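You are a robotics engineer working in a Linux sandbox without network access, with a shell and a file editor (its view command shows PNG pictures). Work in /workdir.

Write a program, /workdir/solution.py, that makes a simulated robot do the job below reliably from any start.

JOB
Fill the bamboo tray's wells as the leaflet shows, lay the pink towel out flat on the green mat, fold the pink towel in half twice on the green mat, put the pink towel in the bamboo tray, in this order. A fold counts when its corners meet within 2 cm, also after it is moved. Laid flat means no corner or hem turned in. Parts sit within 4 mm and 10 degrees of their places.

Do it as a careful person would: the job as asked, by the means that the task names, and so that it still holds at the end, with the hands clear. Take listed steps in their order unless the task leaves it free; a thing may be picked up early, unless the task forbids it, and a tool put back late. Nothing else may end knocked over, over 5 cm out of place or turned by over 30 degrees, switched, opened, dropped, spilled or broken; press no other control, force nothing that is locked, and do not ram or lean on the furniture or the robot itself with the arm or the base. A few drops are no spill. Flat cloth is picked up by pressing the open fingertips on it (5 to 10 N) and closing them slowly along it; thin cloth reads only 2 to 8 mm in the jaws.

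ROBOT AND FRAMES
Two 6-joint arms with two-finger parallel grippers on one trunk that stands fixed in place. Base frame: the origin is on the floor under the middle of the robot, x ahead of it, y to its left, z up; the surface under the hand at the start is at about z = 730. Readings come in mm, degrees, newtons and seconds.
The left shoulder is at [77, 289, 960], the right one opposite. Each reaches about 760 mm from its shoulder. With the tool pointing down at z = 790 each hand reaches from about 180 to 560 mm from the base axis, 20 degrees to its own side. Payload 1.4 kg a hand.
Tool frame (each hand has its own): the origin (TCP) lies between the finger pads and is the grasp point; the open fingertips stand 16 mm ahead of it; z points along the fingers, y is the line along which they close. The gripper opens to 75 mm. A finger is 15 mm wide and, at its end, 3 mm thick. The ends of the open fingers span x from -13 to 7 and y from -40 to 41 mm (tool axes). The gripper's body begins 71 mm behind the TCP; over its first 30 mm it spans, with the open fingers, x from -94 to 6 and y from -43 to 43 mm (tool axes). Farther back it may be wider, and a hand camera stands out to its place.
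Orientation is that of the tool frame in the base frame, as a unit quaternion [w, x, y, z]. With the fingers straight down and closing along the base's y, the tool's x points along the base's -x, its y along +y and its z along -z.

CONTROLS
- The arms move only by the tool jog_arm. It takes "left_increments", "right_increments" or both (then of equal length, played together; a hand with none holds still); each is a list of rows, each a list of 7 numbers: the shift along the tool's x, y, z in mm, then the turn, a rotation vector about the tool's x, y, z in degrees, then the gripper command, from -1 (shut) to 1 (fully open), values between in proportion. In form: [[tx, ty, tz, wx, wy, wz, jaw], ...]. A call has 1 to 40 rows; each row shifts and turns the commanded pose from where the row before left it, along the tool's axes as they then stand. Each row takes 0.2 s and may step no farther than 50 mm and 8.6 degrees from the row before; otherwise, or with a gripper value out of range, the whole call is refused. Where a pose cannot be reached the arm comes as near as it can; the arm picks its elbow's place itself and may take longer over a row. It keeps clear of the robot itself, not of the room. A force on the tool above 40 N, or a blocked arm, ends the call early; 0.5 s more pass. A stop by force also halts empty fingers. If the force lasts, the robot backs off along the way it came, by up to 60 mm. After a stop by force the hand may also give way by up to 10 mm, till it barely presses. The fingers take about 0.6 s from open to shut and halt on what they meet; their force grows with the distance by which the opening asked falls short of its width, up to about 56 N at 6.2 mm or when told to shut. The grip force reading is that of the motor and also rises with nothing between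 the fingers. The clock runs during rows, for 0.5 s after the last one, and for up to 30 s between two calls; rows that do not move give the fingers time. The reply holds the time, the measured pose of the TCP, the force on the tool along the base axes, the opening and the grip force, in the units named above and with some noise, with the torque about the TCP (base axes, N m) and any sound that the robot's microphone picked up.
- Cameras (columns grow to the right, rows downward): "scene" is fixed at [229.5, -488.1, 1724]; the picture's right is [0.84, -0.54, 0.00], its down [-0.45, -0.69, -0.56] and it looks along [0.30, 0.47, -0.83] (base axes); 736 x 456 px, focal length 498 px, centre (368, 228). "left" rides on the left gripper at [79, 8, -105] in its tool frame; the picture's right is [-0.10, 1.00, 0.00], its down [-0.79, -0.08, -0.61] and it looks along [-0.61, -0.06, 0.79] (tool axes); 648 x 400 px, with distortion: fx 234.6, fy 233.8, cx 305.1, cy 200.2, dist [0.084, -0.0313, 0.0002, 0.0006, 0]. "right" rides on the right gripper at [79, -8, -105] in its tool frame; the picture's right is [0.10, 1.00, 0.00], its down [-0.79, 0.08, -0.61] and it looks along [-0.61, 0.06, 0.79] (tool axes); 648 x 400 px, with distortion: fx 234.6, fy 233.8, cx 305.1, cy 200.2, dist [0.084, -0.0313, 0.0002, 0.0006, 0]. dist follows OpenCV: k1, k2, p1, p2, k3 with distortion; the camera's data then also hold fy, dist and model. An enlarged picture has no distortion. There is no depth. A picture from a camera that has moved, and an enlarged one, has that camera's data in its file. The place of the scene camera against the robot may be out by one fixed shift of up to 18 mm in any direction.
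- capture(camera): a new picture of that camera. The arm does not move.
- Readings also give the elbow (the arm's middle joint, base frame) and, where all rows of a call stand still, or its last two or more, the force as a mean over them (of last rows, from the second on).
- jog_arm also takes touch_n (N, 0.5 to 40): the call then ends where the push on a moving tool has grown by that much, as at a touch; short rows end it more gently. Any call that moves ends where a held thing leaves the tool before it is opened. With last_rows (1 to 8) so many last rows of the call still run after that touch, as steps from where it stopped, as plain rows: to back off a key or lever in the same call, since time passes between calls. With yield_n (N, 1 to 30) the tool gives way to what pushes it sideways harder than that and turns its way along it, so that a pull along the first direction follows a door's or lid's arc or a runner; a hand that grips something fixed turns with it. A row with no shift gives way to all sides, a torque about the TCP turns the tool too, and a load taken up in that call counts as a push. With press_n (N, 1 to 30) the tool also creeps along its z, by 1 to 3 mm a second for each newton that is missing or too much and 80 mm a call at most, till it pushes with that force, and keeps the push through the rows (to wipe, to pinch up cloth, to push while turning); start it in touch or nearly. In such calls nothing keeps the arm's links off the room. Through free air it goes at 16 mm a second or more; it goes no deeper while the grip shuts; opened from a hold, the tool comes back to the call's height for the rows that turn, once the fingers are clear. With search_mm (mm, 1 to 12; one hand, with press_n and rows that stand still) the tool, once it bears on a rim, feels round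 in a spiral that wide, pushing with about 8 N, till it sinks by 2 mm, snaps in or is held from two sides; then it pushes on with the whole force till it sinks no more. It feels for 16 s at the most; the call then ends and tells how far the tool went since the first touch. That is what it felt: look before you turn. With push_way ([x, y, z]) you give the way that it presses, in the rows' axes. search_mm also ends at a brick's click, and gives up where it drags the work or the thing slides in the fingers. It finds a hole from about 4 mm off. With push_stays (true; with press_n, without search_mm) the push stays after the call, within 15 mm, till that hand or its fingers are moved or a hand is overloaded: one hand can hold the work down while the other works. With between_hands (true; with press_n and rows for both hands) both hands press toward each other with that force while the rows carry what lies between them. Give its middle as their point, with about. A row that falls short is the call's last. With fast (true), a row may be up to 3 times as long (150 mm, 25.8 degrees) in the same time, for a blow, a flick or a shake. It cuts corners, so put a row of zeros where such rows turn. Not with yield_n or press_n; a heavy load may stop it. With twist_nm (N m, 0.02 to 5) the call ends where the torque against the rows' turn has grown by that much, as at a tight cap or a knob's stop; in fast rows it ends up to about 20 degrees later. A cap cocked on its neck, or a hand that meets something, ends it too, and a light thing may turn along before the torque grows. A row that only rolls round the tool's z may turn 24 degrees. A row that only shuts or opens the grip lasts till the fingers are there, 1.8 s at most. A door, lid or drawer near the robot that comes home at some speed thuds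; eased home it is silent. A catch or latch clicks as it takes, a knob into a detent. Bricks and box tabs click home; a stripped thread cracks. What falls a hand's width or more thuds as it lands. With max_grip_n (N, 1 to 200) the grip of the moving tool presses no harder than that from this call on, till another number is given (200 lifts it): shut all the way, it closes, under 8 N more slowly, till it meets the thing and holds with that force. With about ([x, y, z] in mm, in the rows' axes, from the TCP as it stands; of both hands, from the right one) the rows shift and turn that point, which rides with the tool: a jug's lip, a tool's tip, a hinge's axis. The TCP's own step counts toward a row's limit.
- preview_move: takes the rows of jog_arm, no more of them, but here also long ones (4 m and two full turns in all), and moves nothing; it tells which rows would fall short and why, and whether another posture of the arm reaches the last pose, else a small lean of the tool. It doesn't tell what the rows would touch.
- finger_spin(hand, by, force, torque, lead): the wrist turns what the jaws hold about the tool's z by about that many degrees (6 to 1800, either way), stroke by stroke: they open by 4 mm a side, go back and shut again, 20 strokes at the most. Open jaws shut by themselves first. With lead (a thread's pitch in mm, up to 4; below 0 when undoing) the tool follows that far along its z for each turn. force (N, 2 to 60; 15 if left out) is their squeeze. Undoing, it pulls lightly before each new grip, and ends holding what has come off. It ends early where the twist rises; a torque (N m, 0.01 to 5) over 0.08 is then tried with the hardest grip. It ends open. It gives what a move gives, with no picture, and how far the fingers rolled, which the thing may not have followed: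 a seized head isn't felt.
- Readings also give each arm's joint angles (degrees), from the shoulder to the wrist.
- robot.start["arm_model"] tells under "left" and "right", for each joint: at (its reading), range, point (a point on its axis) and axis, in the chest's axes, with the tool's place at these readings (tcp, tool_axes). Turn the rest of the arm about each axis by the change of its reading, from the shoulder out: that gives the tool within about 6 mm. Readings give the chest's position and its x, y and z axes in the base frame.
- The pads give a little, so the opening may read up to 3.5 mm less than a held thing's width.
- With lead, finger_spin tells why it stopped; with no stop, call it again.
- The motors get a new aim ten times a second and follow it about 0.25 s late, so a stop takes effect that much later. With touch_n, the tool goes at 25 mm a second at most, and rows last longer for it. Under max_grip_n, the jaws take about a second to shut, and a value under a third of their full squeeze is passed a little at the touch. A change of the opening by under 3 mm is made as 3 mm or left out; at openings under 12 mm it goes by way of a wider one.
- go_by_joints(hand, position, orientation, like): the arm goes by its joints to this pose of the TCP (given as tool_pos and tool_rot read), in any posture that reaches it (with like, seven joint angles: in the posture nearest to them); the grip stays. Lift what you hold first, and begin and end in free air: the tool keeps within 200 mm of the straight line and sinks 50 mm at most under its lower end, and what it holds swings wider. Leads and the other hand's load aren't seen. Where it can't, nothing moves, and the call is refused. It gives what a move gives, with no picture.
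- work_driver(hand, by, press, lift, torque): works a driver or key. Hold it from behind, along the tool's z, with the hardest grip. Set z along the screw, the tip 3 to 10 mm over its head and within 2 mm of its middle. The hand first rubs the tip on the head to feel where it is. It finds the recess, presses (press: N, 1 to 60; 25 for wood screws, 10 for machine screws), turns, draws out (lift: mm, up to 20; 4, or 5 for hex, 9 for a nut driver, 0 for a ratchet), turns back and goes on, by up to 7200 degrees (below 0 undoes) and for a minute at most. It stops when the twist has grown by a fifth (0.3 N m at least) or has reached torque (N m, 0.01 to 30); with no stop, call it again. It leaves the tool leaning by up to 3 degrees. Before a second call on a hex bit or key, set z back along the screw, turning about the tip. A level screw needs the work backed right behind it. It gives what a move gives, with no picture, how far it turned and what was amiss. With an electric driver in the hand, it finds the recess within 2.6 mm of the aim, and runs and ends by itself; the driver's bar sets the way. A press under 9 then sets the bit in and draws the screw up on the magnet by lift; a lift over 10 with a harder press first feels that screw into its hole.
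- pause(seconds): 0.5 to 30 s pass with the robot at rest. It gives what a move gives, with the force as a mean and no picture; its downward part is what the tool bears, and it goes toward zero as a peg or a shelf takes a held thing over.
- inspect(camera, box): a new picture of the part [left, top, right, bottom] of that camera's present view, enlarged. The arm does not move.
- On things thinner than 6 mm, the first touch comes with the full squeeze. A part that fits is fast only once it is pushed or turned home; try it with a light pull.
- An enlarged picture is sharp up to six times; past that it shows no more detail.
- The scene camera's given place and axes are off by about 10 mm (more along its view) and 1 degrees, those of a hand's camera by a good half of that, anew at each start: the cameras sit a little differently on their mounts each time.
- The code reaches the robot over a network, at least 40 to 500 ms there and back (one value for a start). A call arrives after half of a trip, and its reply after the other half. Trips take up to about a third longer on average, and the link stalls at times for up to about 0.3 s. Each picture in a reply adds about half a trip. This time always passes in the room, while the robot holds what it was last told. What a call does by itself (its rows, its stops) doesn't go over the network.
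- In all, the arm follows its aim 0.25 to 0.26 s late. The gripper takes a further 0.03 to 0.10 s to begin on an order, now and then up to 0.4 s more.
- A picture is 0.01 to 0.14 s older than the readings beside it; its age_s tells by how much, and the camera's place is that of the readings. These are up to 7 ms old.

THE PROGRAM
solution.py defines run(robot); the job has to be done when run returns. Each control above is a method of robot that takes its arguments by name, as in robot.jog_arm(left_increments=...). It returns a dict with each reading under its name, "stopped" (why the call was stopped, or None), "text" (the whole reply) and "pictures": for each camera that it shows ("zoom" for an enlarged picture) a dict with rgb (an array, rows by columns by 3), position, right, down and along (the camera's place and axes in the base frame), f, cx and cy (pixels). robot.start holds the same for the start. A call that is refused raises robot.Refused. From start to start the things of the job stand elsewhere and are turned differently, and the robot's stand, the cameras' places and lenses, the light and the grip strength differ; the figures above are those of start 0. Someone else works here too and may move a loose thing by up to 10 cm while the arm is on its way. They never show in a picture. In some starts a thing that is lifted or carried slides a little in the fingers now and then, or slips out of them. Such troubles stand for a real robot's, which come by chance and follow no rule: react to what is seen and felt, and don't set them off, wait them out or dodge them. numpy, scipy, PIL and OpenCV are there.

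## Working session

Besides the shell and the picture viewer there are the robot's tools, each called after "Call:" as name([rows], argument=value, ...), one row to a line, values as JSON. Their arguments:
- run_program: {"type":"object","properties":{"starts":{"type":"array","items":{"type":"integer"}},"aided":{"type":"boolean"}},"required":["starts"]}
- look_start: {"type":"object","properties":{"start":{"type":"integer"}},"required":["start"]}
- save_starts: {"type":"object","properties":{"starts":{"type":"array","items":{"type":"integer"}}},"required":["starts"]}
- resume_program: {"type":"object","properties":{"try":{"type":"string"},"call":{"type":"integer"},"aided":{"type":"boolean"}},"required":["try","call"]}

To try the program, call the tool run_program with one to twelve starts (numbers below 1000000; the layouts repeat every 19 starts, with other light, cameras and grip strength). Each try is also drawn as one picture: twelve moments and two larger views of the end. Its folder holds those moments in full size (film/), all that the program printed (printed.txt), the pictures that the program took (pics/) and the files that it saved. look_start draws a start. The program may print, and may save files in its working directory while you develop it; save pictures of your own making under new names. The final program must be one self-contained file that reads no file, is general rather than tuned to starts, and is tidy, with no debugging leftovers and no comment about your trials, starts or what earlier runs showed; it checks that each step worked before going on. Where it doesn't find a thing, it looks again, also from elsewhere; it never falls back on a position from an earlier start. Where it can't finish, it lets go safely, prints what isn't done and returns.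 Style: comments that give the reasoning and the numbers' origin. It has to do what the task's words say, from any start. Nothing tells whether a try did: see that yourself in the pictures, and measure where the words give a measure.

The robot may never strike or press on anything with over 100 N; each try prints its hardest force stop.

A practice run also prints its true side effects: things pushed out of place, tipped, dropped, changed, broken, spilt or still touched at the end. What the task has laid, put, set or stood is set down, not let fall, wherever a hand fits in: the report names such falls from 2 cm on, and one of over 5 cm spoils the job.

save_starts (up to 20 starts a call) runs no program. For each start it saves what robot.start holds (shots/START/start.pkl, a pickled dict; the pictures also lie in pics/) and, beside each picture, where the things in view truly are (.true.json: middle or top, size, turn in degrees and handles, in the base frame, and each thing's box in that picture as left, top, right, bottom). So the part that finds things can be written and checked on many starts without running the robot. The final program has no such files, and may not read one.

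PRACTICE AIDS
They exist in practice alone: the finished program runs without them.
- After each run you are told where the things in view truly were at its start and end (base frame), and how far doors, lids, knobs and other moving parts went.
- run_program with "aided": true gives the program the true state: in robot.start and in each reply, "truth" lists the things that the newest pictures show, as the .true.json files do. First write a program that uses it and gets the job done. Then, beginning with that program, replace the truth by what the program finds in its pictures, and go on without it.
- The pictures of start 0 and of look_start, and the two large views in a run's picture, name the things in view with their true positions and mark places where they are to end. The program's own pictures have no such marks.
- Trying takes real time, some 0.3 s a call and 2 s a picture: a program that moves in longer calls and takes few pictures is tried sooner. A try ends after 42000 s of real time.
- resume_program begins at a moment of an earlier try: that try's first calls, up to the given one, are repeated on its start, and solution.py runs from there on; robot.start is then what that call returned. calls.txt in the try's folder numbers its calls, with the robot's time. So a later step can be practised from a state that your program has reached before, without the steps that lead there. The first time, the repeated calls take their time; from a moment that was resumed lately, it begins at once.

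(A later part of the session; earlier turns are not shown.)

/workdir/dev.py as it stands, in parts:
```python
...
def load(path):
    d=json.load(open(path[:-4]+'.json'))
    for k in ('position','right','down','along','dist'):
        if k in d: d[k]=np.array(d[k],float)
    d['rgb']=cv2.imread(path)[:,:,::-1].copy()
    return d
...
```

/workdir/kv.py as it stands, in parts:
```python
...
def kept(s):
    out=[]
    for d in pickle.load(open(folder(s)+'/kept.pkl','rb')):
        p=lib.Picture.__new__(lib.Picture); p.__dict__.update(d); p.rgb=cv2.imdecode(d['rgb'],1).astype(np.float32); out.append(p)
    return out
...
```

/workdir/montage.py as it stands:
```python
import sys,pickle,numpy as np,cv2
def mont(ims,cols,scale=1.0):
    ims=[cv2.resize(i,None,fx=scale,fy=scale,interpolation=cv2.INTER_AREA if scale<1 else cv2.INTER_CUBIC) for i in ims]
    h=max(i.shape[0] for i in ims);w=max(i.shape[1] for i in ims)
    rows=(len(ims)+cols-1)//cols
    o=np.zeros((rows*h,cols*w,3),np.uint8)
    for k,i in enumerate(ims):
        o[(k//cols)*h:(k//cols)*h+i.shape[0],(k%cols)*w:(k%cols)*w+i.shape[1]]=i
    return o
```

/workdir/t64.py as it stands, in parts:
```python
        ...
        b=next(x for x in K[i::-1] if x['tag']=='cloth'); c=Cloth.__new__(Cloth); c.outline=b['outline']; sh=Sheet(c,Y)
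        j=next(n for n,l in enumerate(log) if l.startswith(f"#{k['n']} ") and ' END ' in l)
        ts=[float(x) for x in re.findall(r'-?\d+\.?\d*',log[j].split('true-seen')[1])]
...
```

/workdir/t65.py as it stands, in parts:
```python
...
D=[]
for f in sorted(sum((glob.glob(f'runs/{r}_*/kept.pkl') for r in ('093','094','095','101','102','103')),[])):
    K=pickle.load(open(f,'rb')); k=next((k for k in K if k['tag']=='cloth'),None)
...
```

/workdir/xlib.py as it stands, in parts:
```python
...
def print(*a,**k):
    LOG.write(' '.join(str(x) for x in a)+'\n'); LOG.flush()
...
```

```bash
cd /workdir && cat devhead.py exphead.py qs.py build.py p9_run.py
```

```text
import pickle as _pk, time as _time, os as _os, traceback as _tb, copy as _copy
import numpy as _np
_np.set_printoptions(suppress=True, linewidth=200, precision=1)
_LOG=open('log.txt','w'); _KEPT=[]; _STATES={}; _D={'n':0,'t':0,'truth':None,'rig':None,'t0':_time.time()}
def note(*a):
    _LOG.write(f"#{_D['n']} {_D['t']:.0f}s "+' '.join(str(round(x,1)) if isinstance(x,float) else str(x) for x in a)+'\n'); _LOG.flush()
def keep(tag,picture,**extra):
    d={k:v for k,v in picture.__dict__.items() if k!='rgb'}
    d.update(extra); d.update(tag=tag,n=_D['n'],truth=_D['truth'],rgb=picture.rgb.round().astype('uint8'))
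    import cv2
    d['rgb']=cv2.imencode('.png',d['rgb'])[1]
    if _D['rig'] is not None: d['state']=_D['rig'].calibration.state.copy()
    _KEPT.append(d)
def truth(name,key='centre'):
    for t in _D['truth'] or []:
        if t['name']==name and key in t: return _np.array(t[key])
class Proxy:
    def __init__(s,robot): s._r=robot; s.start=robot.start; s.Refused=robot.Refused; _D['truth']=robot.start.get('truth')
    def __getattr__(s,name):
        f=getattr(s._r,name)
        def call(**k):
            if _D['rig'] is not None:
                _STATES[_D['n']]=_copy.deepcopy({a:b for a,b in _D['rig'].__dict__.items() if a not in('robot','reply','calibration')}|{'cal':_D['rig'].calibration.__dict__})
            _D['n']+=1; r=f(**k); _D['t']=r.get('t',_D['t'])
            if r.get('truth'):
                old={(t['name'],'centre' in t):t for t in _D['truth'] or []}; old.update({(t['name'],'centre' in t):t for t in r['truth']}); _D['truth']=list(old.values())
            if name not in('capture','inspect'):
                extra=[l[:170] for l in r['text'].split('\n') if not l.startswith(('left_','right_','chest','t:','right joints','left joints'))]
                hs=[h for h in('left','right') if h+'_increments' in k]
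                note('  jog',len(k.get(hs[0]+'_increments')) if hs else name,{a:b for a,b in k.items() if 'incr' not in a} or '',*[f"{h[0]} {r[h+'_tool_pos']} F{r[h+'_ft_force']} w{r[h+'_width']} g{r[h+'_gripper_force']}" for h in hs],extra or '')
            return r
        return call
def scene(rig,tag='scene',P=None,rad=300):
    if P is None: d=rig.robot.capture(camera='scene')['pictures']['scene']; rig.scene0={k:v for k,v in d.items() if k!='rgb'}
    else:
        c=rig.scene0; dd=_np.array(P,float)-c['position']; z=dd@c['along']; u=c['cx']+c['f']*(dd@c['right'])/z; v=c['cy']+c['f']*(dd@c['down'])/z; r=c['f']*rad/z
        u=min(max(u,20),716); v=min(max(v,20),436)
        d=rig.robot.inspect(camera='scene',box=[int(x) for x in(max(0,u-r),max(0,v-r*.62),min(736,u+r),min(456,v+r*.62))])['pictures']['zoom']
    keep(tag,Picture(d))
def make_rig(robot,resume=None):
    robot=Proxy(robot)
    if resume is None:
        rig=Rig(robot); rig.scene0={k:v for k,v in robot.start['pictures']['scene'].items() if k!='rgb'}
    else:
        st=_pk.load(open(f'/workdir/runs/{resume[0]}/states.pkl','rb'))[resume[1]]
        rig=Rig.__new__(Rig); rig.calibration=Calibration.__new__(Calibration); rig.calibration.__dict__.update(st.pop('cal')); rig.__dict__.update(st); rig.robot=robot; _D['n']=resume[1]
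        rig._read(robot.start); rig.aim=dict(rig.joints)
    _D['rig']=rig; return rig
def finish():
    if _D['rig'] is not None: _STATES[_D['n']]=_copy.deepcopy({a:b for a,b in _D['rig'].__dict__.items() if a not in('robot','reply','calibration')}|{'cal':_D['rig'].calibration.__dict__})
    note('real time',_time.time()-_D['t0']); _pk.dump(_KEPT,open('kept.pkl','wb')); _pk.dump(_STATES,open('states.pkl','wb'))
def corners(): return truth('pink towel','own_corners')
def tw(tag):
    if not _D['truth']: return
    C=corners(); note('TOWEL',tag,C.round().astype(int).tolist(),truth('pink towel','lies_open'),'top',truth('pink towel','top_z'),'sides',[int(length(C[i]-C[(i+1)%4])) for i in range(4)],[int(length(C[i]-C[i+2])) for i in range(2)])
def shot(rig,tag,P=None,rad=330):
    scene(rig,tag,corners().mean(0) if P is None else P,rad); tw(tag)
def ccal(rig): return to_base(rig.calibration.mat,corners()-at_height(truth('green mat','top'),0))
def own(rig,hand,tag): keep(tag,rig.snap(hand,(145,50,465,250)))
def park(rig,h): rig.travel({h:mirrored(h,(330,300,1230),0,45,0)})
NAMES=['base coat bottle','colour coat bottle','gloss coat bottle','nail oil bottle','sanding block']
USE_TRUTH=[False]
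def dev_in_tray(rig,name):
    """true place of a thing, carried over to the calibration's frame by way of the tray"""
    T=truth('bamboo tray'); tp=vec(T[0],T[1],float(truth('bamboo tray','yaw')))
    for t in _D['truth']:
        if t['name']=='bamboo tray' and 'centre' in t: tp[2]=t['yaw']
    return to_base(rig.calibration.tray,from_base(tp,truth(name)))
def dev_spots(rig,spots,first=0):
    if not _D['truth'] or any(truth(n) is None for n in NAMES): return spots
    tr=[dev_in_tray(rig,n)-37*Z for n in NAMES[first:first+len(spots)]]
    note('SPOTERR',[((f-t)[:2].round().astype(int).tolist(),round(float(s),2)) for (f,s),t in zip(spots,tr)])
    return [(at_height(t,ground_at(rig.calibration.tray,t)),1) for t in tr] if USE_TRUTH[0] else spots
def dev_held(rig,held,tag,number=None,look=False):
    f=held.foot(); s=''; t=''
    if number is not None: s=(f-well_of(rig.calibration,number))@turn(Z*rig.calibration.tray[2])
    if look and _D['truth']:
        n=NAMES[PARTS.index(held.part)]
        t=('true centre-model',(dev_in_tray(rig,n)-37*Z-f)@rig.pose(held.hand)[1],'tilt',truth(n,'tilt'))
    note('HELD',tag,'w',rig.width[held.hand],held.foot_in_tool if tag=='gripped' else s,'F',rig.reply.get(held.hand+'_ft_force'),*t)
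def variant(**d):
    L=open('/workdir/queue.txt').read().strip().split('\n'); open('/workdir/queue.txt','w').write('\n'.join(L[1:]))
    v=eval('dict('+L[0]+')'); note('VAR',v); d.update(v); return type('V',(),d)
def old(rig): rig.calibration.empty_wells=set(range(5)); rig.standing=[(0,0,*TRAY_HALF)]
def quad(tag,ref=0,order=(0,3,2,1),way=Y):
    """corners from bottom to top: (along way, across, height)"""
    C=corners(); s=np.cross(way,Z); P=C[:,:2]; mx=max(length(P[i]-P[j]) for i in range(4) for j in range(4))
    note('Q',tag,*[(int(round((C[k]-C[ref])@way)),int(round((C[k]-C[ref])@s)),int(C[k][2]-730)) for k in order],'max',int(round(mx)),'ref',C[ref][:2].round())
def dev_quad(tag,way):
    if not _D['truth']: return
    C=corners(); o=np.argsort(C[:,2]); s=np.cross(way,Z); P=C[:,:2]; mx=max(length(P[i]-P[j]) for i in range(4) for j in range(4))
    note('Q',tag,*[(int(round((C[k]-C[o[0]])@way)),int(round((C[k]-C[o[0]])@s)),int(C[k][2]-730)) for k in o],'max',int(round(mx)))
def dev_pinch(rig,hand,tag,p):
    s=''
    if tag=="shut": keep(tag,rig.snap(hand),tip=tip_of(rig,hand),width=rig.width[hand])
    if _D['truth'] and tag!='above':
        C=ccal(rig); t=tip_of(rig,hand); A=rig.pose(hand)[1]; h=unit(at_height(-A[:,0],0))
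        for k in np.argsort(length(C-t))[:2]:
            if length(C[k]-t)<170: s+=f' c{k}'+str(vec((C[k]-t)@h,(C[k]-t)@np.cross(Z,h),C[k][2]-730).round())
    if tag!='above': note('PINCH',hand,tag,tip_of(rig,hand)-p,'w',rig.width[hand],s)
def dev_hang(rig):
    for hand in HANDS:
        keep('hang',rig.snap(hand),tip=tip_of(rig,hand),width=rig.width[hand])
    if not _D['truth']: return True
    for hand in HANDS:
        C=ccal(rig); t=tip_of(rig,hand)
        note('HANG',hand,*[f'c{k}'+str((C[k]-t).round())+f' {length(C[k]-t):.0f}' for k in np.argsort(length(C-t))[:2]])
    return True
def dev_sheet(rig,done,cloth,sh):
    note('SHEET',done,'area',int(cloth.area/1000),'L',sh.lengths.round(),'W',sh.widths.round(),'gaps',sh.gaps.ravel().round(),'wav',round(float(sh.waviness),1),'mid',sh.middle[:2].round(),'dir',round(bearing(sh.along)))
    if not _D['truth']: return
    tw('seen'); C=corners()
    if done==1:
        for k in np.argsort(C[:,2])[:4]:
            j=min((j for j in range(4) if j!=k),key=lambda j:length(C[j]-C[k]))
            if (C[j][2],j)>(C[k][2],k): note('F1',round(float((C[j]-C[k])@sh.along)),round(float((C[j]-C[k])@sh.across)))
    if done>=2: dev_quad('seen',sh.along)
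def dev_look(rig,tag,along,hand='left'):
    if _D['truth']: keep(tag,rig.snap(hand),tip=tip_of(rig,hand),width=rig.width[hand]); dev_quad(tag,along)
def dev_end(rig,strip,guess,seen,swing):
    if not _D['truth']: return
    C=ccal(rig); A=np.stack([strip.along,strip.across]).T; _KEPT[-1].update(tag='end',tip=tip_of(rig,'left'),width=rig.width['left'])
    note('END','drag',(strip.corners[1,0]-seen)@strip.along,'w',rig.width['left'],'seen-guess',(seen-guess)@A,'swing',swing,'true-seen',[((C[k]-seen)@A).round() for k in np.argsort(C[:,2])[:2]])
def qpinch(rig,hand,point,axes,opening,force):
    rig.travel({hand: tip_pose(point + 60 * Z, axes)}, {hand: opening})
    above = tip_pose(point + (18 + 10 * abs(axes[2, 0]) + opening / 2 * abs(axes[2, 1])) * Z, axes)
    rig.move({hand: [above]}, 120, {hand: opening}); rig.settle({hand: above}, within=1.5, tries=2)
    for _ in range(4):
        before = tip_of(rig, hand)[2]
        press_down(rig, hand, force, [opening] * 8)
        if tip_of(rig, hand)[2] > before - 1.5 or tip_of(rig, hand)[2] < MAT_Z + 2: break
    openings = np.linspace(opening, 0, 9)[1:]
    while len(openings) and not press_down(rig, hand, force, openings):
        openings = openings[1:][openings[1:] < rig.width[hand] - 2]
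def dev_regrip(rig,hand,force):
    g=lambda:(rig.width[hand],rig.reply[hand+'_gripper_force'])
    if rig.width[hand]<1 or g()[1]>30: return
    a=g(); rig.grip({hand:0},max_grip_n=45); b=g(); c=None
    if b[1]<30:
        rig.grip({hand:0},max_grip_n=200); press_down(rig,hand,force,[14,0,0]); c=g()
    note('REGRIP',a,b,c)
def dev_fold(rig,tag):
    if not _D['truth']: return True
    C=ccal(rig); s=''
    for h in HANDS:
        t=tip_of(rig,h); ks=[k for k in range(4) if (C[k][1]>C[:,1].mean())==(h=='left')]
        if tag=='hang': _D[h]=sorted(ks,key=lambda k:length(C[k]-t))
        a,b=_D[h]; s+=f' | {h[0]} w{rig.width[h]} '+(f'held{(C[a]-t).round()} ' if tag in('hang','down') else '')+(f'top-bot {(C[a]-C[b])[:2].round()} z{C[a][2]-730:.0f},{C[b][2]-730:.0f}' if tag in('down','free') else f'low{(C[b]-730*Z).round()}')
    note('FOLD',tag,s)
    if hasattr(rig,'scene0') and tag in _D.get('show',()): scene(rig,tag,at_height(C.mean(0),780),300)
    return True
def dev_below(rig,below):
    if _D['truth']: note('BELOW',*[None if below[h] is None else (below[h]-ccal(rig)[_D[h][1]]).round() for h in HANDS])
def dev_span(rig,tag):
    note('SPAN',tag,length(tip_of(rig,'left')-tip_of(rig,'right')),*[(rig.width[h],rig.reply[h+'_gripper_force'],rig.reply[h+'_ft_force'][1]) for h in HANDS]); tw(tag); return True
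def dev_f1(rig,tag):
    note('LEAN',*[round(float(np.degrees(np.arcsin(-rig.pose(h)[1][0,2])))) for h in HANDS])

def eye_pose(rig,hand,eye,target):
    m,ma=rig.calibration.camera_in_tool(hand); best=None
    for h,p,r in itertools.product(range(-180,180,15),range(-30,51,10),(0,-20,20,-40,40)):
        A=attitude(h,p,r); P=eye-A@m; l=(target-eye)@A@ma
        if l[2]<=0: continue
        ac,dn=l[0]/l[2],l[1]/l[2]
        if abs(ac)>0.8 or not -0.6<dn<-0.25 or (P+A@TIP)[2]<MAT_Z+45: continue
        c=abs(ac)*30+abs(p)/2+abs(r)/2+abs(wrap(h-bearing(-rig.pose(hand)[1][:,0])))/10
        if (best is None or c<best[0]) and rig.room(hand,P,A)>1: best=c,P,A
    return best and best[1:]
def dev_views(rig,hand,corner,along):
    if not _D['truth']: return
    corner=at_height(ccal(rig).mean(0),MAT_Z+12); across=np.cross(along,Z); d=0.8*along-0.6*across
    for tag,out,up in (('T',30,230),('B',190,220)):
        pose=eye_pose(rig,hand,corner+out*d+up*Z,corner)
        if pose is None: note('noview',tag); continue
        rig.travel({hand:pose},{hand:75},rest=2)
        p=rig.look(hand); _KEPT[-1].update(tag='v'+tag,along=along)
        pts=[corner+a*along+b*across+z*Z for a in(-60,35) for b in(-35,60) for z in(-12,20)]
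        rig.close_up(p,pts,2); _KEPT[-1].update(tag='z'+tag,along=along)
def last_cloth(run,call,rig):
    K=_pk.load(open(f'/workdir/runs/{run}/kept.pkl','rb')); d=[k for k in K if k['tag']=='cloth' and k['n']<=call][-1]
    c=Cloth.__new__(Cloth); c.outline=d['outline']; c.area=d['area']; c.z=d['outline'][0,2]; c.mat=rig.calibration.mat.copy(); return c
def layers(): 
    if 'order' not in _D: _D['order']=np.argsort(corners()[:,2])
    return _D['order']
def lq(tag,way):
    C=corners(); o=layers(); s=np.cross(way,Z); P=C[:,:2]; mx=max(length(P[i]-P[j]) for i in range(4) for j in range(4))
    note('Q',tag,*[(int(round((C[k]-C[o[0]])@way)),int(round((C[k]-C[o[0]])@s)),int(C[k][2]-730)) for k in o],'max',int(round(mx)))

import random as _rnd
_R=_rnd.SystemRandom(); FORCE=[1]
def dev_accept(rig,done,sheet,moves_left):
    if done==0: note('FLAT')
    if done<2: return True
    if FORCE[0]>0 and moves_left>MOST_MOVES-12: FORCE[0]-=1; corners_apart(rig,sheet,MAT_Z); return False
    return True
"""qs.py run...: one line per fold attempt"""
import re,glob,sys
for f in sorted(sum((glob.glob(f'runs/{r}_*/log.txt') for r in sys.argv[1:]),[])):
    L=open(f).read().split('\n'); out=f.split('/')[1][2:].replace('start','')
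    for l in L:
        t=l.split(' ',2)[-1]
        q=lambda:' '.join(f'{a},{b}' for a,b,c in re.findall(r'\((-?\d+), (-?\d+), (-?\d+)\)',t)[1:])+' m'+t.split('max ')[1]
        if t.startswith('VAR'): out+=' '+t[4:].replace('skew ','k')
        elif t.startswith('PAIR'): pass
        elif t.startswith('TOW '): out+=' T'
        elif t.startswith('SPREAD'): out+=' '+('O' if 'True' in t else 'I')+('' if '(27, 27)' in t or '(' not in t else t[t.index('('):].replace(' ',''))
        elif t.startswith('HEAD'): out+=' H'+t.split()[1]+':'
        elif t.startswith('SCRAMBLE'): out+=' |'+t.split()[1]
        elif t.startswith('SLIPPED'): out+='slip'
        elif t.startswith('RIM'): out+=' rim'
        elif t.startswith('FLAT'): out+='*'
        elif t.startswith('LEAN'): out+=' |F'
        elif t.startswith('F1'): out+=' '+','.join(t.split()[1:])
        elif t.startswith('W '): pass
        elif t.startswith('Q unrolled'): out+=' |U '+q()
        elif t.startswith('Q before'): out+=' |B '+q()
        elif t.startswith('Q free'): out+=' |T '+q()
        elif t.startswith('GAP'): out+=' g'+t.split()[1]
        elif t.startswith('UNDO'): out+=' ||undo'+t.split()[2]
        elif t.startswith('BACK'): out+=' BACK'+t.split()[1]
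        elif t.startswith('SHAKE'): out+=' H'
        elif t.startswith('END drag'): out+=' d%.0f'%float(t.split()[2])
        elif t.startswith('OPEN'): out+=' O'
        elif t.startswith('ONE'): out+=' ONE'
        elif t.startswith('SHEET 0'): out+=' '+t.split()[3]
        elif t.startswith('TROUBLE'): out+=' !'
    print(out)
import sys,glob,re
mode=sys.argv[1] if len(sys.argv)>1 else 'dev'
parts=sorted(glob.glob('p[1-8]_*.py'))
body=''.join(open(p).read() for p in parts)
if mode=='final':
    src=open('p0_doc.py').read()+body+open('p9_run.py').read()
    src=''.join(l for l in src.splitlines(True) if not l.rstrip().endswith('# DEV'))
else:
    src=open('devhead.py').read()+body+open('exphead.py').read()+open('p9_run.py' if mode=='dev' else mode).read()
    src+='''
_run=run
def run(robot):
    try: _run(robot)
    except Exception as e: note(_tb.format_exc()); print('EXC',repr(e)[:200])
    finally: finish()
'''
open('solution.py','w').write(src); compile(src,'solution.py','exec')
open('lib.py','w').write('def note(*a):\n    if VERBOSE[0]: print(*a)\nVERBOSE=[0]\ndef keep(*a,**k): pass\n'+body)


# ---------------------------------------------------------------------------------------------
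# The job
# ---------------------------------------------------------------------------------------------

def run(robot):
    rig = Rig(robot)
    rig = make_rig(robot)  # DEV
    left_to_do = "the wells are not all filled, and the towel is not folded and in the tray"
    try:
        pictures = survey(rig)
        heap = Cloth(pictures, rig.calibration.mat, MAT_Z + LAYER)
        fill_wells(rig)
        left_to_do = "the towel is not folded and in the tray"
        rig.standing = [(0, WELL_V, 100, 20)]
        apart = fold_towel(rig, heap.outline[::15] if heap.area
                           else circle(at_height(heap.mat, MAT_Z), 200, 12)[:, 0])
        print("The job is done." if apart <= 20 else
              f"Not done: the towel is in the tray, but its corners are {apart:.0f} mm apart.")
    except (Trouble, robot.Refused) as trouble:
        note(_tb.format_exc())  # DEV
        print(f"Not done: {left_to_do} ({trouble}).")
    try:
        release(rig)
        rig.travel({hand: rest_pose(hand) for hand in HANDS}, {hand: FULL_OPENING for hand in HANDS})
    except (Trouble, robot.Refused) as trouble:
        print(f"The hands could not be brought to rest ({trouble}).")
```

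```bash
cd /workdir && cat t52.py | head -60; cat off.py; cat kv.py; cat lg last
```

```text
import kv,cv2,numpy as np,sys,glob
from lib import *
from montage import mont
def corners_apart(picture, corner, along):
    cell = 0.25
    out, aside = np.mgrid[-50:22:cell, -50:22:cell]
    points = corner + out[..., None] * along + aside[..., None] * np.cross(Z, along)
    view = picture.colours(points)
    light = np.log(view[..., 1] + 10)
    sharp = np.hypot(*(ndimage.gaussian_filter(light, np.roll((1.5, 6), k), np.roll((1, 0), k))
                       - ndimage.gaussian_filter(light, np.roll((4, 6), k), np.roll((1, 0), k)) for k in (0, 1)))
    low = picture.colours(points - 2 * LAYER * Z)
    def cloth(v):
        v=cv2.GaussianBlur(v,(0,0),1.5)
        return ndimage.binary_opening((is_pink(v) > 0.3) | ((v[...,0]>240)&(v[...,2]>=v[...,1])),iterations=3)
    pink=cloth(view)
    thr=K*np.median(sharp[pink])
    labels,_=ndimage.label(ndimage.binary_erosion(pink & (sharp < thr),iterations=2,border_value=1))
    face=labels==1+np.bincount(labels[:80,:80].ravel(),minlength=2)[1:].argmax()
    top=np.unravel_index(np.argmax(np.where(face,out+aside,-999)),face.shape)
    ahead=cloth(low)&(out>=out[top])&(aside>=aside[top])
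    d=np.hypot(out-out[top],aside-aside[top])
    return (d*ahead).max(),view,face,top,sharp/thr
K=float(sys.argv[2]); ims=[]
for f in sorted(sum((glob.glob(f'runs/{r}_*') for r in sys.argv[1].split(',')),[])):
    for p in kv.kept(f[5:]):
        if p.tag=='zT':
            mat=p.state[Calibration.MAT]; C=to_base(mat,kv.tr(p,'pink towel','own_corners')-at_height(kv.tr(p,'green mat','top'),0))
            al=p.along; c=at_height(C.mean(0),MAT_Z+24+5*(p.hand=='right'))+4*al+4*np.cross(Z,al)
            mx=max(length((a-b)[:2]) for a in C for b in C)
            g,view,face,top,sh=corners_apart(p,c,al)
            v=kv.u8((view/255)**.7*255); v[sh>1]=v[sh>1]//2; v[face&~ndimage.binary_erosion(face)]=(0,255,0); cv2.circle(v,(int(top[1]),int(top[0])),3,(255,0,0),-1)
            ims.append(kv.label(cv2.resize(v[::-1,::-1],(240,240),interpolation=cv2.INTER_AREA),f'{f[14:]}{p.hand[0]} {g:.1f} / {mx:.1f}'))
kv.save('a',mont(ims,7))
"""offline rig and cloth from a run"""
import pickle,numpy as np,lib
from lib import *
from kv import kept,folder
def rig_at(run,call):
    S=pickle.load(open(folder(run)+'/states.pkl','rb')); st=dict(S[max(k for k in S if k<=call)])
    rig=Rig.__new__(Rig); rig.calibration=Calibration.__new__(Calibration); rig.calibration.__dict__.update(st.pop('cal')); rig.__dict__.update(st); return rig
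def cloth_of(p):
    c=Cloth.__new__(Cloth); c.outline=p.outline; c.area=p.area; c.z=p.outline[0,2]; c.mat=p.state[Calibration.MAT].copy(); return c
def cloth_at(run,call): return cloth_of([p for p in kept(run) if p.tag=='cloth' and p.n<=call][-1])
lib.BITE=[32,(44,54),42]
"""kept.pkl viewer: kv.py run [sel] [cols] [width]; sel = tag names or indices (comma list, a:b ranges)"""
import sys,pickle,glob,numpy as np,cv2
import lib
from montage import mont
def folder(s):
    g=sorted(glob.glob('/workdir/runs/*'+s)) if not s[0].isdigit() or '_' not in s else sorted(glob.glob('/workdir/runs/'+s))
    return g[-1]
def kept(s):
    out=[]
    for d in pickle.load(open(folder(s)+'/kept.pkl','rb')):
        p=lib.Picture.__new__(lib.Picture); p.__dict__.update(d); p.rgb=cv2.imdecode(d['rgb'],1).astype(np.float32); out.append(p)
    return out
def u8(a): return np.ascontiguousarray(np.clip(a,0,255).astype(np.uint8))
def save(name,rgb): cv2.imwrite('/workdir/v/'+name+'.png',u8(rgb)[:,:,::-1])
def tr(p,name,key='centre'):
    for t in p.truth or []:
        if t['name']==name and key in t: return np.array(t[key])
def label(im,text):
    im=u8(im); cv2.putText(im,text,(4,16),0,0.55,(0,0,0),3); cv2.putText(im,text,(4,16),0,0.55,(255,255,0),1); return im
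def select(K,sel):
    idx=[]
    for s in sel.split(','):
        if ':' in s: idx+=list(range(len(K)))[slice(*[int(x) if x else None for x in s.split(':')])]
        elif s.lstrip('-').isdigit(): idx.append(int(s)%len(K))
        else: idx+=[i for i,p in enumerate(K) if p.tag.startswith(s)]
    return sorted(set(idx))
if __name__=='__main__':
    K=kept(sys.argv[1])
    if len(sys.argv)<3: print(' '.join(f'{i}:{p.tag}#{p.n}' for i,p in enumerate(K))); sys.exit()
    idx=select(K,sys.argv[2]); cols=int(sys.argv[3]) if len(sys.argv)>3 else 3; w=int(sys.argv[4]) if len(sys.argv)>4 else 500
    save('a',mont([label(cv2.resize(K[i].rgb,None,fx=w/K[i].rgb.shape[1],fy=w/K[i].rgb.shape[1],interpolation=cv2.INTER_AREA),f'{i} {K[i].tag} #{K[i].n}') for i in idx],cols))
#!/bin/bash
# lg run [pattern] : log without noise
f=$(ls -d /workdir/runs/*$1 | tail -1); grep -v -e ' observe ' -e ' fits ' $f/log.txt | grep -E "${2:-.}" | cut -c1-${3:-200}
#!/bin/bash
# last n regex [width]: logs of the last n runs
for f in $(ls -d /workdir/runs/* | tail -$1); do echo "== $(basename $f)"; grep -v -e ' observe ' -e ' fits ' $f/log.txt | grep -E "$2" | cut -c1-${3:-200}; done
```

```bash
cd /workdir && cat > t70.py <<'EOF'
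"""montage of the gate's pictures, rectified, with true corners"""
import sys,glob,pickle,cv2,numpy as np
from lib import *
from off import *
tiles=[]
for f in sorted(sum((glob.glob(f'runs/{r}_*/kept.pkl') for r in sys.argv[1:]),[])):
    for k in pickle.load(open(f,'rb')):
        if k['tag']!='gap': continue
        rgb=cv2.imdecode(k['rgb'],1)
        t=cv2.resize(rgb[...,::-1],None,fx=260/rgb.shape[0],fy=260/rgb.shape[0],interpolation=cv2.INTER_AREA)
        t=np.ascontiguousarray(t[:, (t.shape[1]-260)//2:(t.shape[1]+260)//2]) if t.shape[1]>=260 else cv2.copyMakeBorder(t,0,0,0,260-t.shape[1],0)
        cv2.putText(t,f.split('/')[1][2:].replace('start','')+f" {k['n']}",(3,14),0,0.5,(0,0,0),2)
        tiles.append(t)
while len(tiles)%6: tiles.append(np.zeros((260,260,3),np.uint8))
cv2.imwrite('v/a.png',np.vstack([np.hstack(tiles[i:i+6]) for i in range(0,len(tiles),6)]))
print(len(tiles))
EOF
python t70.py 104
```

```text
30
```

View /workdir/v/a.png

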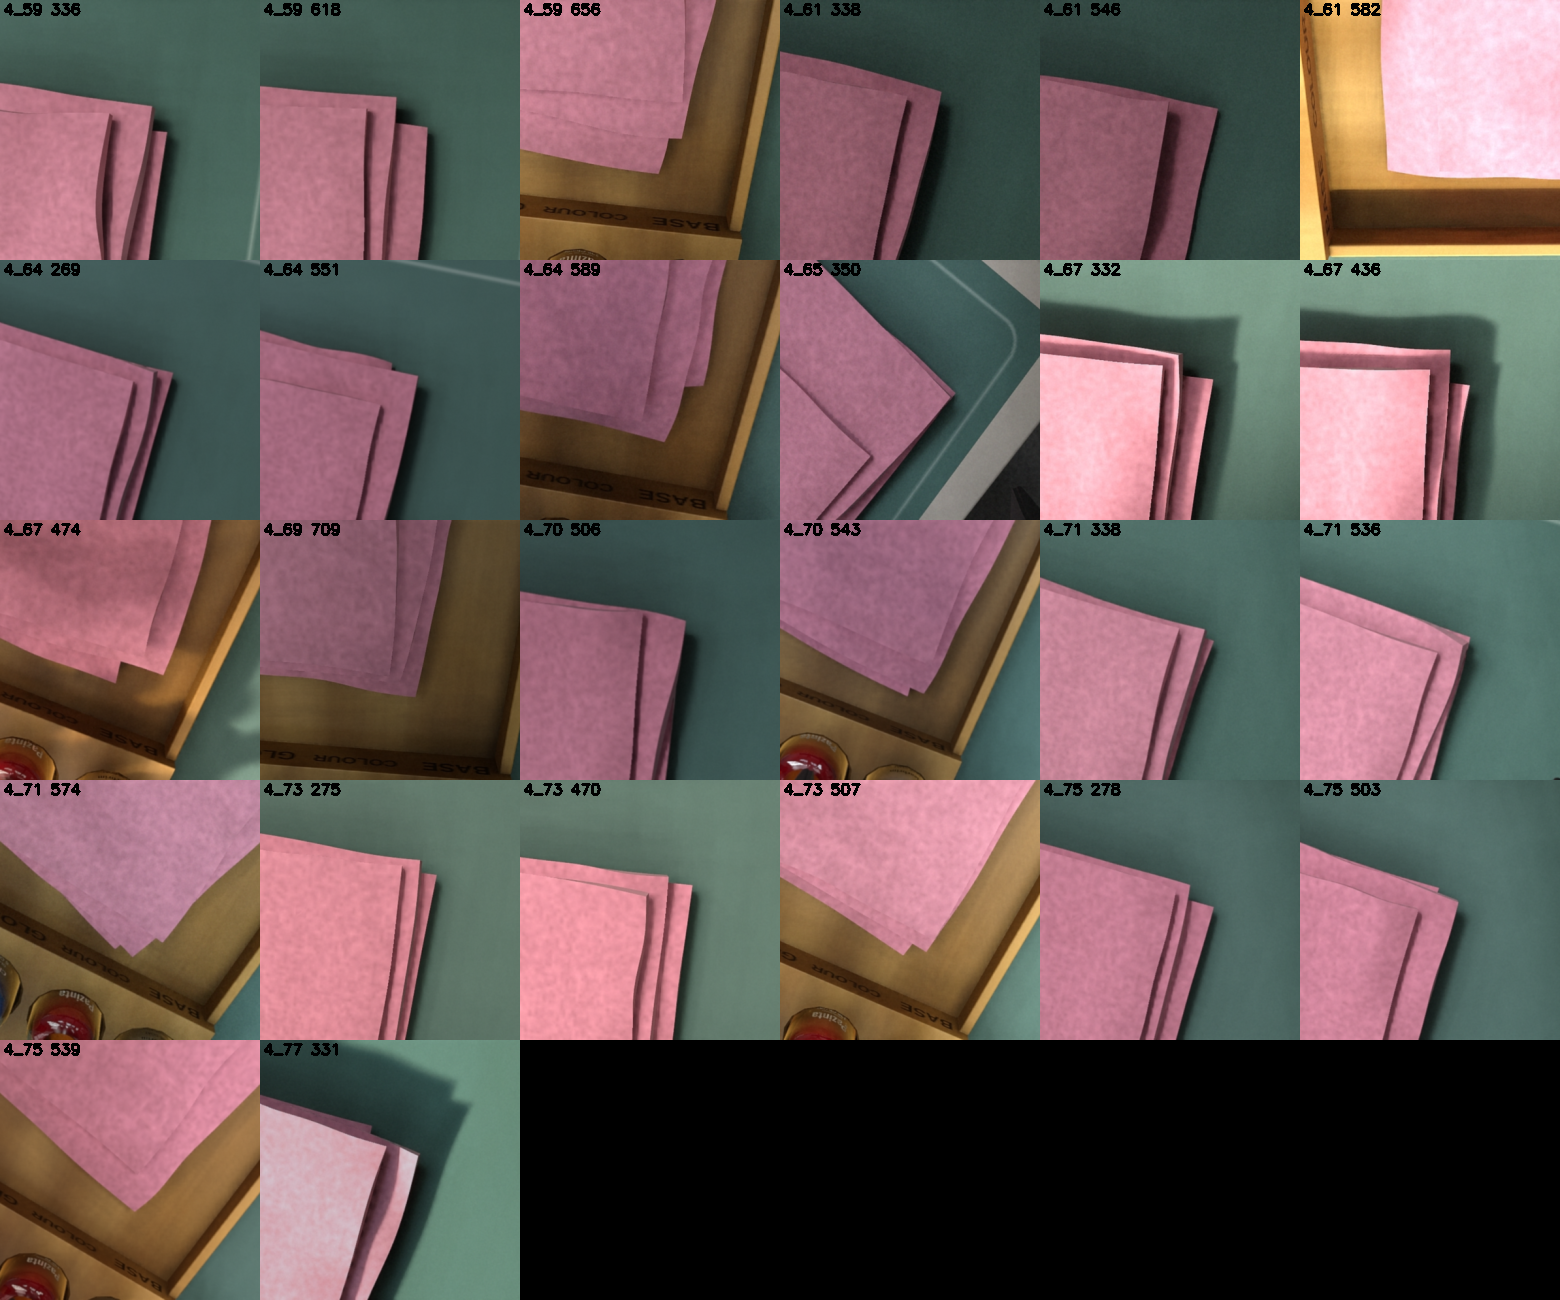

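```bash
cd /workdir && ./lg 104_start68 'HELD|SPOT|Trace|line|Trouble|unreach|stop|slid|left the' 220 | tail -32
```

```text
#22 21s SPOTERR [([-2, -3], 0.83), ([0, -1], 0.48), ([2, -2], 0.83), ([-1, -7], 0.75), ([-1, 2], 0.6)]
#24 26s SPOTERR [([-2, -3], 0.91), ([0, -1], 0.51), ([0, -2], 0.78), ([-3, -3], 0.76), ([-1, 2], 0.67)]
#26 29s SPOTERR [([-4, -1], 0.83)]
#33 36s HELD gripped w 15.7 [ 7.9 -0.  61.7] F [-1.9, -0.7, 1.1] true centre-model [-0.4  0.1  0.1] tilt 1
#39 42s HELD hover w 15.7 [-2.1 -0.5 52.7] F [-1.0, 0.2, 0.9] true centre-model [ 0.3  0.5 -0.3] tilt 1
#46 53s HELD pressed 0 w 15.7 [ 0.3 -0.3  2.5] F [-2.5, -1.7, 0.8]
#47 56s HELD pressed 0 w 15.7 [ 0.2  0.1 -1.4] F [-6.7, -2.3, 0.7]
#54 64s SPOTERR [([-1, 0], 1.0), ([0, -1], 0.43), ([2, -2], 0.82), ([-1, -7], 0.76), ([-1, 2], 0.6)]
#56 68s SPOTERR [([-2, -1], 0.45)]
#62 73s HELD gripped w 15.7 [ 6.6  0.  60.3] F [-2.3, -0.6, 2.1] true centre-model [-0.3  0.5  0.1] tilt 1
#68 80s HELD hover w 15.7 [ 1.3  0.2 51.4] F [-6.5, -1.3, -0.9] true centre-model [-0.1  0.8 -0.6] tilt 1
#76 92s HELD pressed 0 w 15.7 [-0.4  0.4  3.7] F [-1.1, -1.0, 1.1]
#77 95s HELD pressed 0 w 15.7 [-0.7  0.6 -1.7] F [-0.9, 0.1, 4.6]
#84 103s SPOTERR [([-1, 0], 1.0), ([-1, -1], 1.0), ([2, -2], 0.82), ([-1, -5], 0.77), ([-1, 2], 0.6)]
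#86 107s SPOTERR [([-2, 0], 0.58)]
#92 113s HELD gripped w 15.7 [ 2.6  0.  62.3] F [-1.4, -1.7, 1.7] true centre-model [ 0.3 -1.2 -0. ] tilt 1
#95 119s Traceback (most recent call last):
  File "solution.py", line 2629, in run
  File "solution.py", line 1568, in fill_wells
  File "solution.py", line 1544, in seat_part
  File "solution.py", line 1500, in sink_part
  File "solution.py", line 833, in move
    raise Trouble(f"the way is out of the {hand} arm's reach")
<run_path>.Trouble: the way is out of the right arm's reach
```

```bash
cd /workdir && ./last 12 'END drag|AIM| W [0-9.]+ \[|Q unrolled|LEAN|SHEET 1' 170 | sed -E 's/^#[0-9]+ [0-9]+s //; s/array//g; s/ +/ /g' | grep -v 'L \[2[0-9][0-9]' | awk '/SHEET 1/{ if ($0 ~ /W \[1/) print; next} {print}' | cut -c1-130
```

```text
== 104_start59
LEAN 29 24
SHEET 1 area 58 L [417. 402.] W [144. 143.] gaps [2. 6. 0. 4.] wav 5.1 mid [361. 135.] dir 88
AIM [-1.8 -5.4] 1.1
END drag 15.0 w 6.7 seen-guess [0. 0.] swing 0.0 true-seen [([-2., 11.]), ([3., 5.])]
W 7.0 [ 0.2 -1. 1.6]
Q unrolled (0, 0, 4) (5, -6, 11) (-2, -14, 18) (-16, -9, 24) max 21
LEAN 28 24
SHEET 1 area 59 L [406. 408.] W [139. 144.] gaps [4. 6. 1. 6.] wav 15.4 mid [362. 141.] dir 87
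AIM [-2.3 -6.7] 3.7
END drag 16.2 w 6.7 seen-guess [0. 0.] swing 0.0 true-seen [([ 7., 15.]), ([6., 5.])]
W 6.7 [ 0.2 -1.3 1.2]
Q unrolled (0, 0, 3) (-2, -10, 7) (-13, -19, 15) (-23, -14, 22) max 27
== 104_start61
LEAN 30 21
SHEET 1 area 59 L [411. 408.] W [139. 146.] gaps [4. 4. 2. 8.] wav 14.7 mid [365. 186.] dir 88
AIM [-2.5 -4.4] 3.1
END drag 17.8 w 6.7 seen-guess [0. 0.] swing 0.0 true-seen [([ 4., 15.]), ([6., 2.])]
AIM [-0.9 0.3] 3.2
END drag 17.1 w 8.8 seen-guess [0. 0.] swing 0.0 true-seen [([ 2., 15.]), ([4., 2.])]
W 8.8 [-0.8 -1.3 1.6]
Q unrolled (0, 0, 3) (3, -13, 5) (10, -13, 11) (-3, -9, 20) max 16
LEAN 31 21
SHEET 1 area 58 L [414. 412.] W [141. 143.] gaps [1. 7. 2. 4.] wav 2.9 mid [364. 183.] dir 89
AIM [-0.5 -4.9] -0.2
END drag 17.9 w 7.6 seen-guess [0. 0.] swing 0.0 true-seen [([-2., 9.]), ([-4., 4.])]
AIM [ 6.8 -2.2] 16.3
END drag 4.7 w 9.0 seen-guess [0. 0.] swing 0.0 true-seen [([-4., 15.]), ([-13., 9.])]
W 9.0 [ 1.2 -1.5 1. ]
Q unrolled (0, 0, 3) (-34, 11, 3) (-41, 5, 6) (-19, 2, 18) max 41
== 104_start64
LEAN 28 17
SHEET 1 area 59 L [416. 413.] W [136. 142.] gaps [5. 1. 1. 4.] wav 3.1 mid [377. 188.] dir 89
AIM [-1.6 -2.8] 1.7
END drag 13.3 w 6.0 seen-guess [0. 0.] swing 0.0 true-seen [([-3., 9.]), ([ 2., -0.])]
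W 6.0 [ 0. -2.1 -0.2]
Q unrolled (0, 0, 3) (5, -9, 8) (-1, -7, 21) (-9, -2, 23) max 16
LEAN 29 17
SHEET 1 area 58 L [414. 405.] W [139. 141.] gaps [2. 1. 3. 2.] wav 2.6 mid [375. 181.] dir 89
AIM [-1.2 -1.7] 1.4
END drag 18.1 w 8.8 seen-guess [0. 0.] swing 0.0 true-seen [([ 1., -5.]), ([ 4., 13.])]
AIM [-1.6 1.3] 2.6
END drag 15.2 w 8.8 seen-guess [0. 0.] swing 0.0 true-seen [([ 0., -0.]), ([ 3., 17.])]
W 8.8 [ 1.5 -1.6 0.4]
Q unrolled (0, 0, 3) (2, 19, 3) (11, 3, 16) (-1, 16, 20) max 19
== 104_start65
LEAN 23 5
SHEET 1 area 62 L [411. 420.] W [152. 147.] gaps [5. 4. 1. 6.] wav 15.7 mid [380. 329.] dir 87
AIM [-2. -1.6] -8.2
END drag 12.3 w 6.6 seen-guess [0. 0.] swing 0.0 true-seen [([ 2., -6.]), ([-11., 12.])]
W 6.5 [-1.8 -4.1 3.1]
Q unrolled (0, 0, 3) (-13, 17, 3) (-2, 1, 18) (-16, 43, 22) max 46
LEAN 22 5
SHEET 1 area 58 L [413. 407.] W [141. 144.] gaps [2. 1. 2. 5.] wav 7.7 mid [388. 333.] dir 88
AIM [-0.8 -0.4] 0.8
END drag 13.6 w 6.1 seen-guess [0. 0.] swing 0.0 true-seen [([ 4., 11.]), ([ 1., -5.])]
W 6.1 [ 1. -2.7 2.5]
Q unrolled (0, 0, 4) (-3, -15, 8) (-10, -12, 24) (-69, -1, 49) max 69
== 104_start67
LEAN 31 12
SHEET 1 area 59 L [419. 407.] W [139. 140.] gaps [4. 1. 1. 5.] wav 5.5 mid [357. 143.] dir 88
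AIM [-1.4 -3.7] 1.3
END drag 15.5 w 6.7 seen-guess [0. 0.] swing 0.0 true-seen [([-3., 10.]), ([3., 5.])]
W 6.7 [ 0.2 -2.1 1.5]
Q unrolled (0, 0, 3) (6, -3, 8) (-6, -11, 20) (-12, -6, 24) max 18
LEAN 31 11
SHEET 1 area 61 L [422. 412.] W [139. 145.] gaps [5. 2. 3. 3.] wav 2.5 mid [357. 141.] dir 89
AIM [-0.3 -1.5] -0.3
END drag 14.2 w 6.2 seen-guess [0. 0.] swing 0.0 true-seen [([-6., 14.]), ([-0., 5.])]
W 6.2 [-0.1 -1.5 1.1]
Q unrolled (0, 0, 4) (7, -8, 10) (-2, -19, 14) (-9, -13, 22) max 19
== 104_start68
== 104_start69
LEAN 28 23
SHEET 1 area 59 L [412. 400.] W [142. 140.] gaps [3. 3. 0. 2.] wav 4.1 mid [367. 140.] dir 88
AIM [-1.4 -5.2] 4.2
END drag 17.4 w 6.8 seen-guess [0. 0.] swing 0.0 true-seen [([1., 4.]), ([ 0., -2.])]
W 7.0 [ 0.2 -2.7 1.2]
Q unrolled (0, 0, 3) (0, -6, 8) (-2, 0, 15) (-9, 10, 23) max 18
== 104_start70
LEAN 31 11
SHEET 1 area 60 L [415. 409.] W [140. 141.] gaps [1. 0. 1. 4.] wav 7.6 mid [359. 139.] dir 87
AIM [-1.5 -5. ] 2.0
END drag 12.9 w 6.2 seen-guess [0. 0.] swing 0.0 true-seen [([-1., 14.]), ([-2., 5.])]
W 6.2 [ 0.3 -0.6 1.1]
Q unrolled (0, 0, 3) (1, -8, 7) (3, -9, 15) (-14, -11, 21) max 18
== 104_start71
LEAN 26 23
SHEET 1 area 57 L [416. 409.] W [143. 145.] gaps [2. 4. 1. 3.] wav 2.4 mid [364. 184.] dir 86
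AIM [-1.6 -2.5] -0.1
END drag 13.0 w 7.2 seen-guess [0. 0.] swing 0.0 true-seen [([-3., 9.]), ([0., 0.])]
W 7.2 [-0.4 -1.5 1.2]
Q unrolled (0, 0, 3) (4, -9, 8) (-1, -11, 19) (-11, -8, 22) max 15
LEAN 27 23
SHEET 1 area 60 L [417. 413.] W [138. 141.] gaps [3. 1. 2. 2.] wav 3.0 mid [360. 183.] dir 86
AIM [-1.4 -5. ] 1.4
END drag 14.7 w 6.5 seen-guess [0. 0.] swing 0.0 true-seen [([-2., 10.]), ([1., 2.])]
W 6.5 [ 0.5 -2.3 0.6]
Q unrolled (0, 0, 3) (3, -7, 9) (-8, 3, 24) (1, -3, 25) max 14
== 104_start73
LEAN 31 25
SHEET 1 area 59 L [419. 413.] W [135. 140.] gaps [3. 2. 1. 3.] wav 4.8 mid [359. 148.] dir 87
AIM [-1.2 -2.9] -0.4
END drag 14.1 w 6.4 seen-guess [0. 0.] swing 0.0 true-seen [([-4., 11.]), ([0., 2.])]
W 6.4 [-0.5 -1.4 1.2]
Q unrolled (0, 0, 3) (4, -10, 7) (-2, -13, 18) (-9, -11, 22) max 14
LEAN 31 25
SHEET 1 area 59 L [416. 412.] W [137. 140.] gaps [3. 0. 2. 2.] wav 2.6 mid [358. 145.] dir 87
AIM [-1.3 -3. ] 1.8
END drag 14.8 w 6.6 seen-guess [0. 0.] swing 0.0 true-seen [([-2., 9.]), ([2., 1.])]
W 6.6 [ 0.4 -1.4 0.6]
Q unrolled (0, 0, 3) (5, -8, 9) (-5, -10, 18) (-11, -2, 27) max 17
== 104_start75
LEAN 29 17
SHEET 1 area 59 L [415. 410.] W [141. 143.] gaps [2. 3. 1. 3.] wav 6.8 mid [362. 181.] dir 87
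AIM [-0.7 -3.3] 1.6
END drag 15.8 w 6.6 seen-guess [0. 0.] swing 0.0 true-seen [([2., 8.]), ([3., 1.])]
W 6.7 [ 0.7 -0.4 1.5]
Q unrolled (0, 0, 3) (2, -7, 8) (-10, -12, 14) (-15, -8, 21) max 17
LEAN 29 18
SHEET 1 area 58 L [414. 410.] W [144. 144.] gaps [3. 6. 0. 3.] wav 2.1 mid [362. 180.] dir 86
AIM [-0.3 -2.8] 1.1
END drag 15.0 w 7.3 seen-guess [0. 0.] swing 0.0 true-seen [([-3., 6.]), ([-4., 0.])]
W 7.4 [ 0.9 -1.3 -0.2]
Q unrolled (0, 0, 3) (0, -5, 9) (9, -3, 16) (-6, 5, 22) max 17
== 104_start77
LEAN 31 1
SHEET 1 area 59 L [414. 413.] W [136. 141.] gaps [3. 2. 1. 4.] wav 3.6 mid [357. 196.] dir 87
AIM [-1.4 -3.7] 0.6
END drag 19.0 w 7.1 seen-guess [0. 0.] swing 0.0 true-seen [([-7., 6.]), ([-3., -2.])]
AIM [ 0. -0.] 0.0
END drag 7.5 w 8.7 seen-guess [0. 0.] swing 0.0 true-seen [([-3., 12.]), ([-1., 3.])]
W 8.5 [-1. -2.2 0.4]
Q unrolled (0, 0, 3) (3, -9, 8) (24, -3, 17) (11, -3, 21) max 24
LEAN 31 0
SHEET 1 area 59 L [412. 413.] W [136. 145.] gaps [5. 2. 1. 6.] wav 5.9 mid [355. 196.] dir 87
AIM [-1.1 -1.5] -3.2
END drag 16.3 w 6.2 seen-guess [0. 0.] swing 0.0 true-seen [([-1., 7.]), ([-2., -0.])]
W 6.2 [ 2.1 -1.4 0.6]
Q unrolled (0, 0, 3) (-1, -8, 11) (17, 6, 13) (-1, 16, 28) max 24
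```

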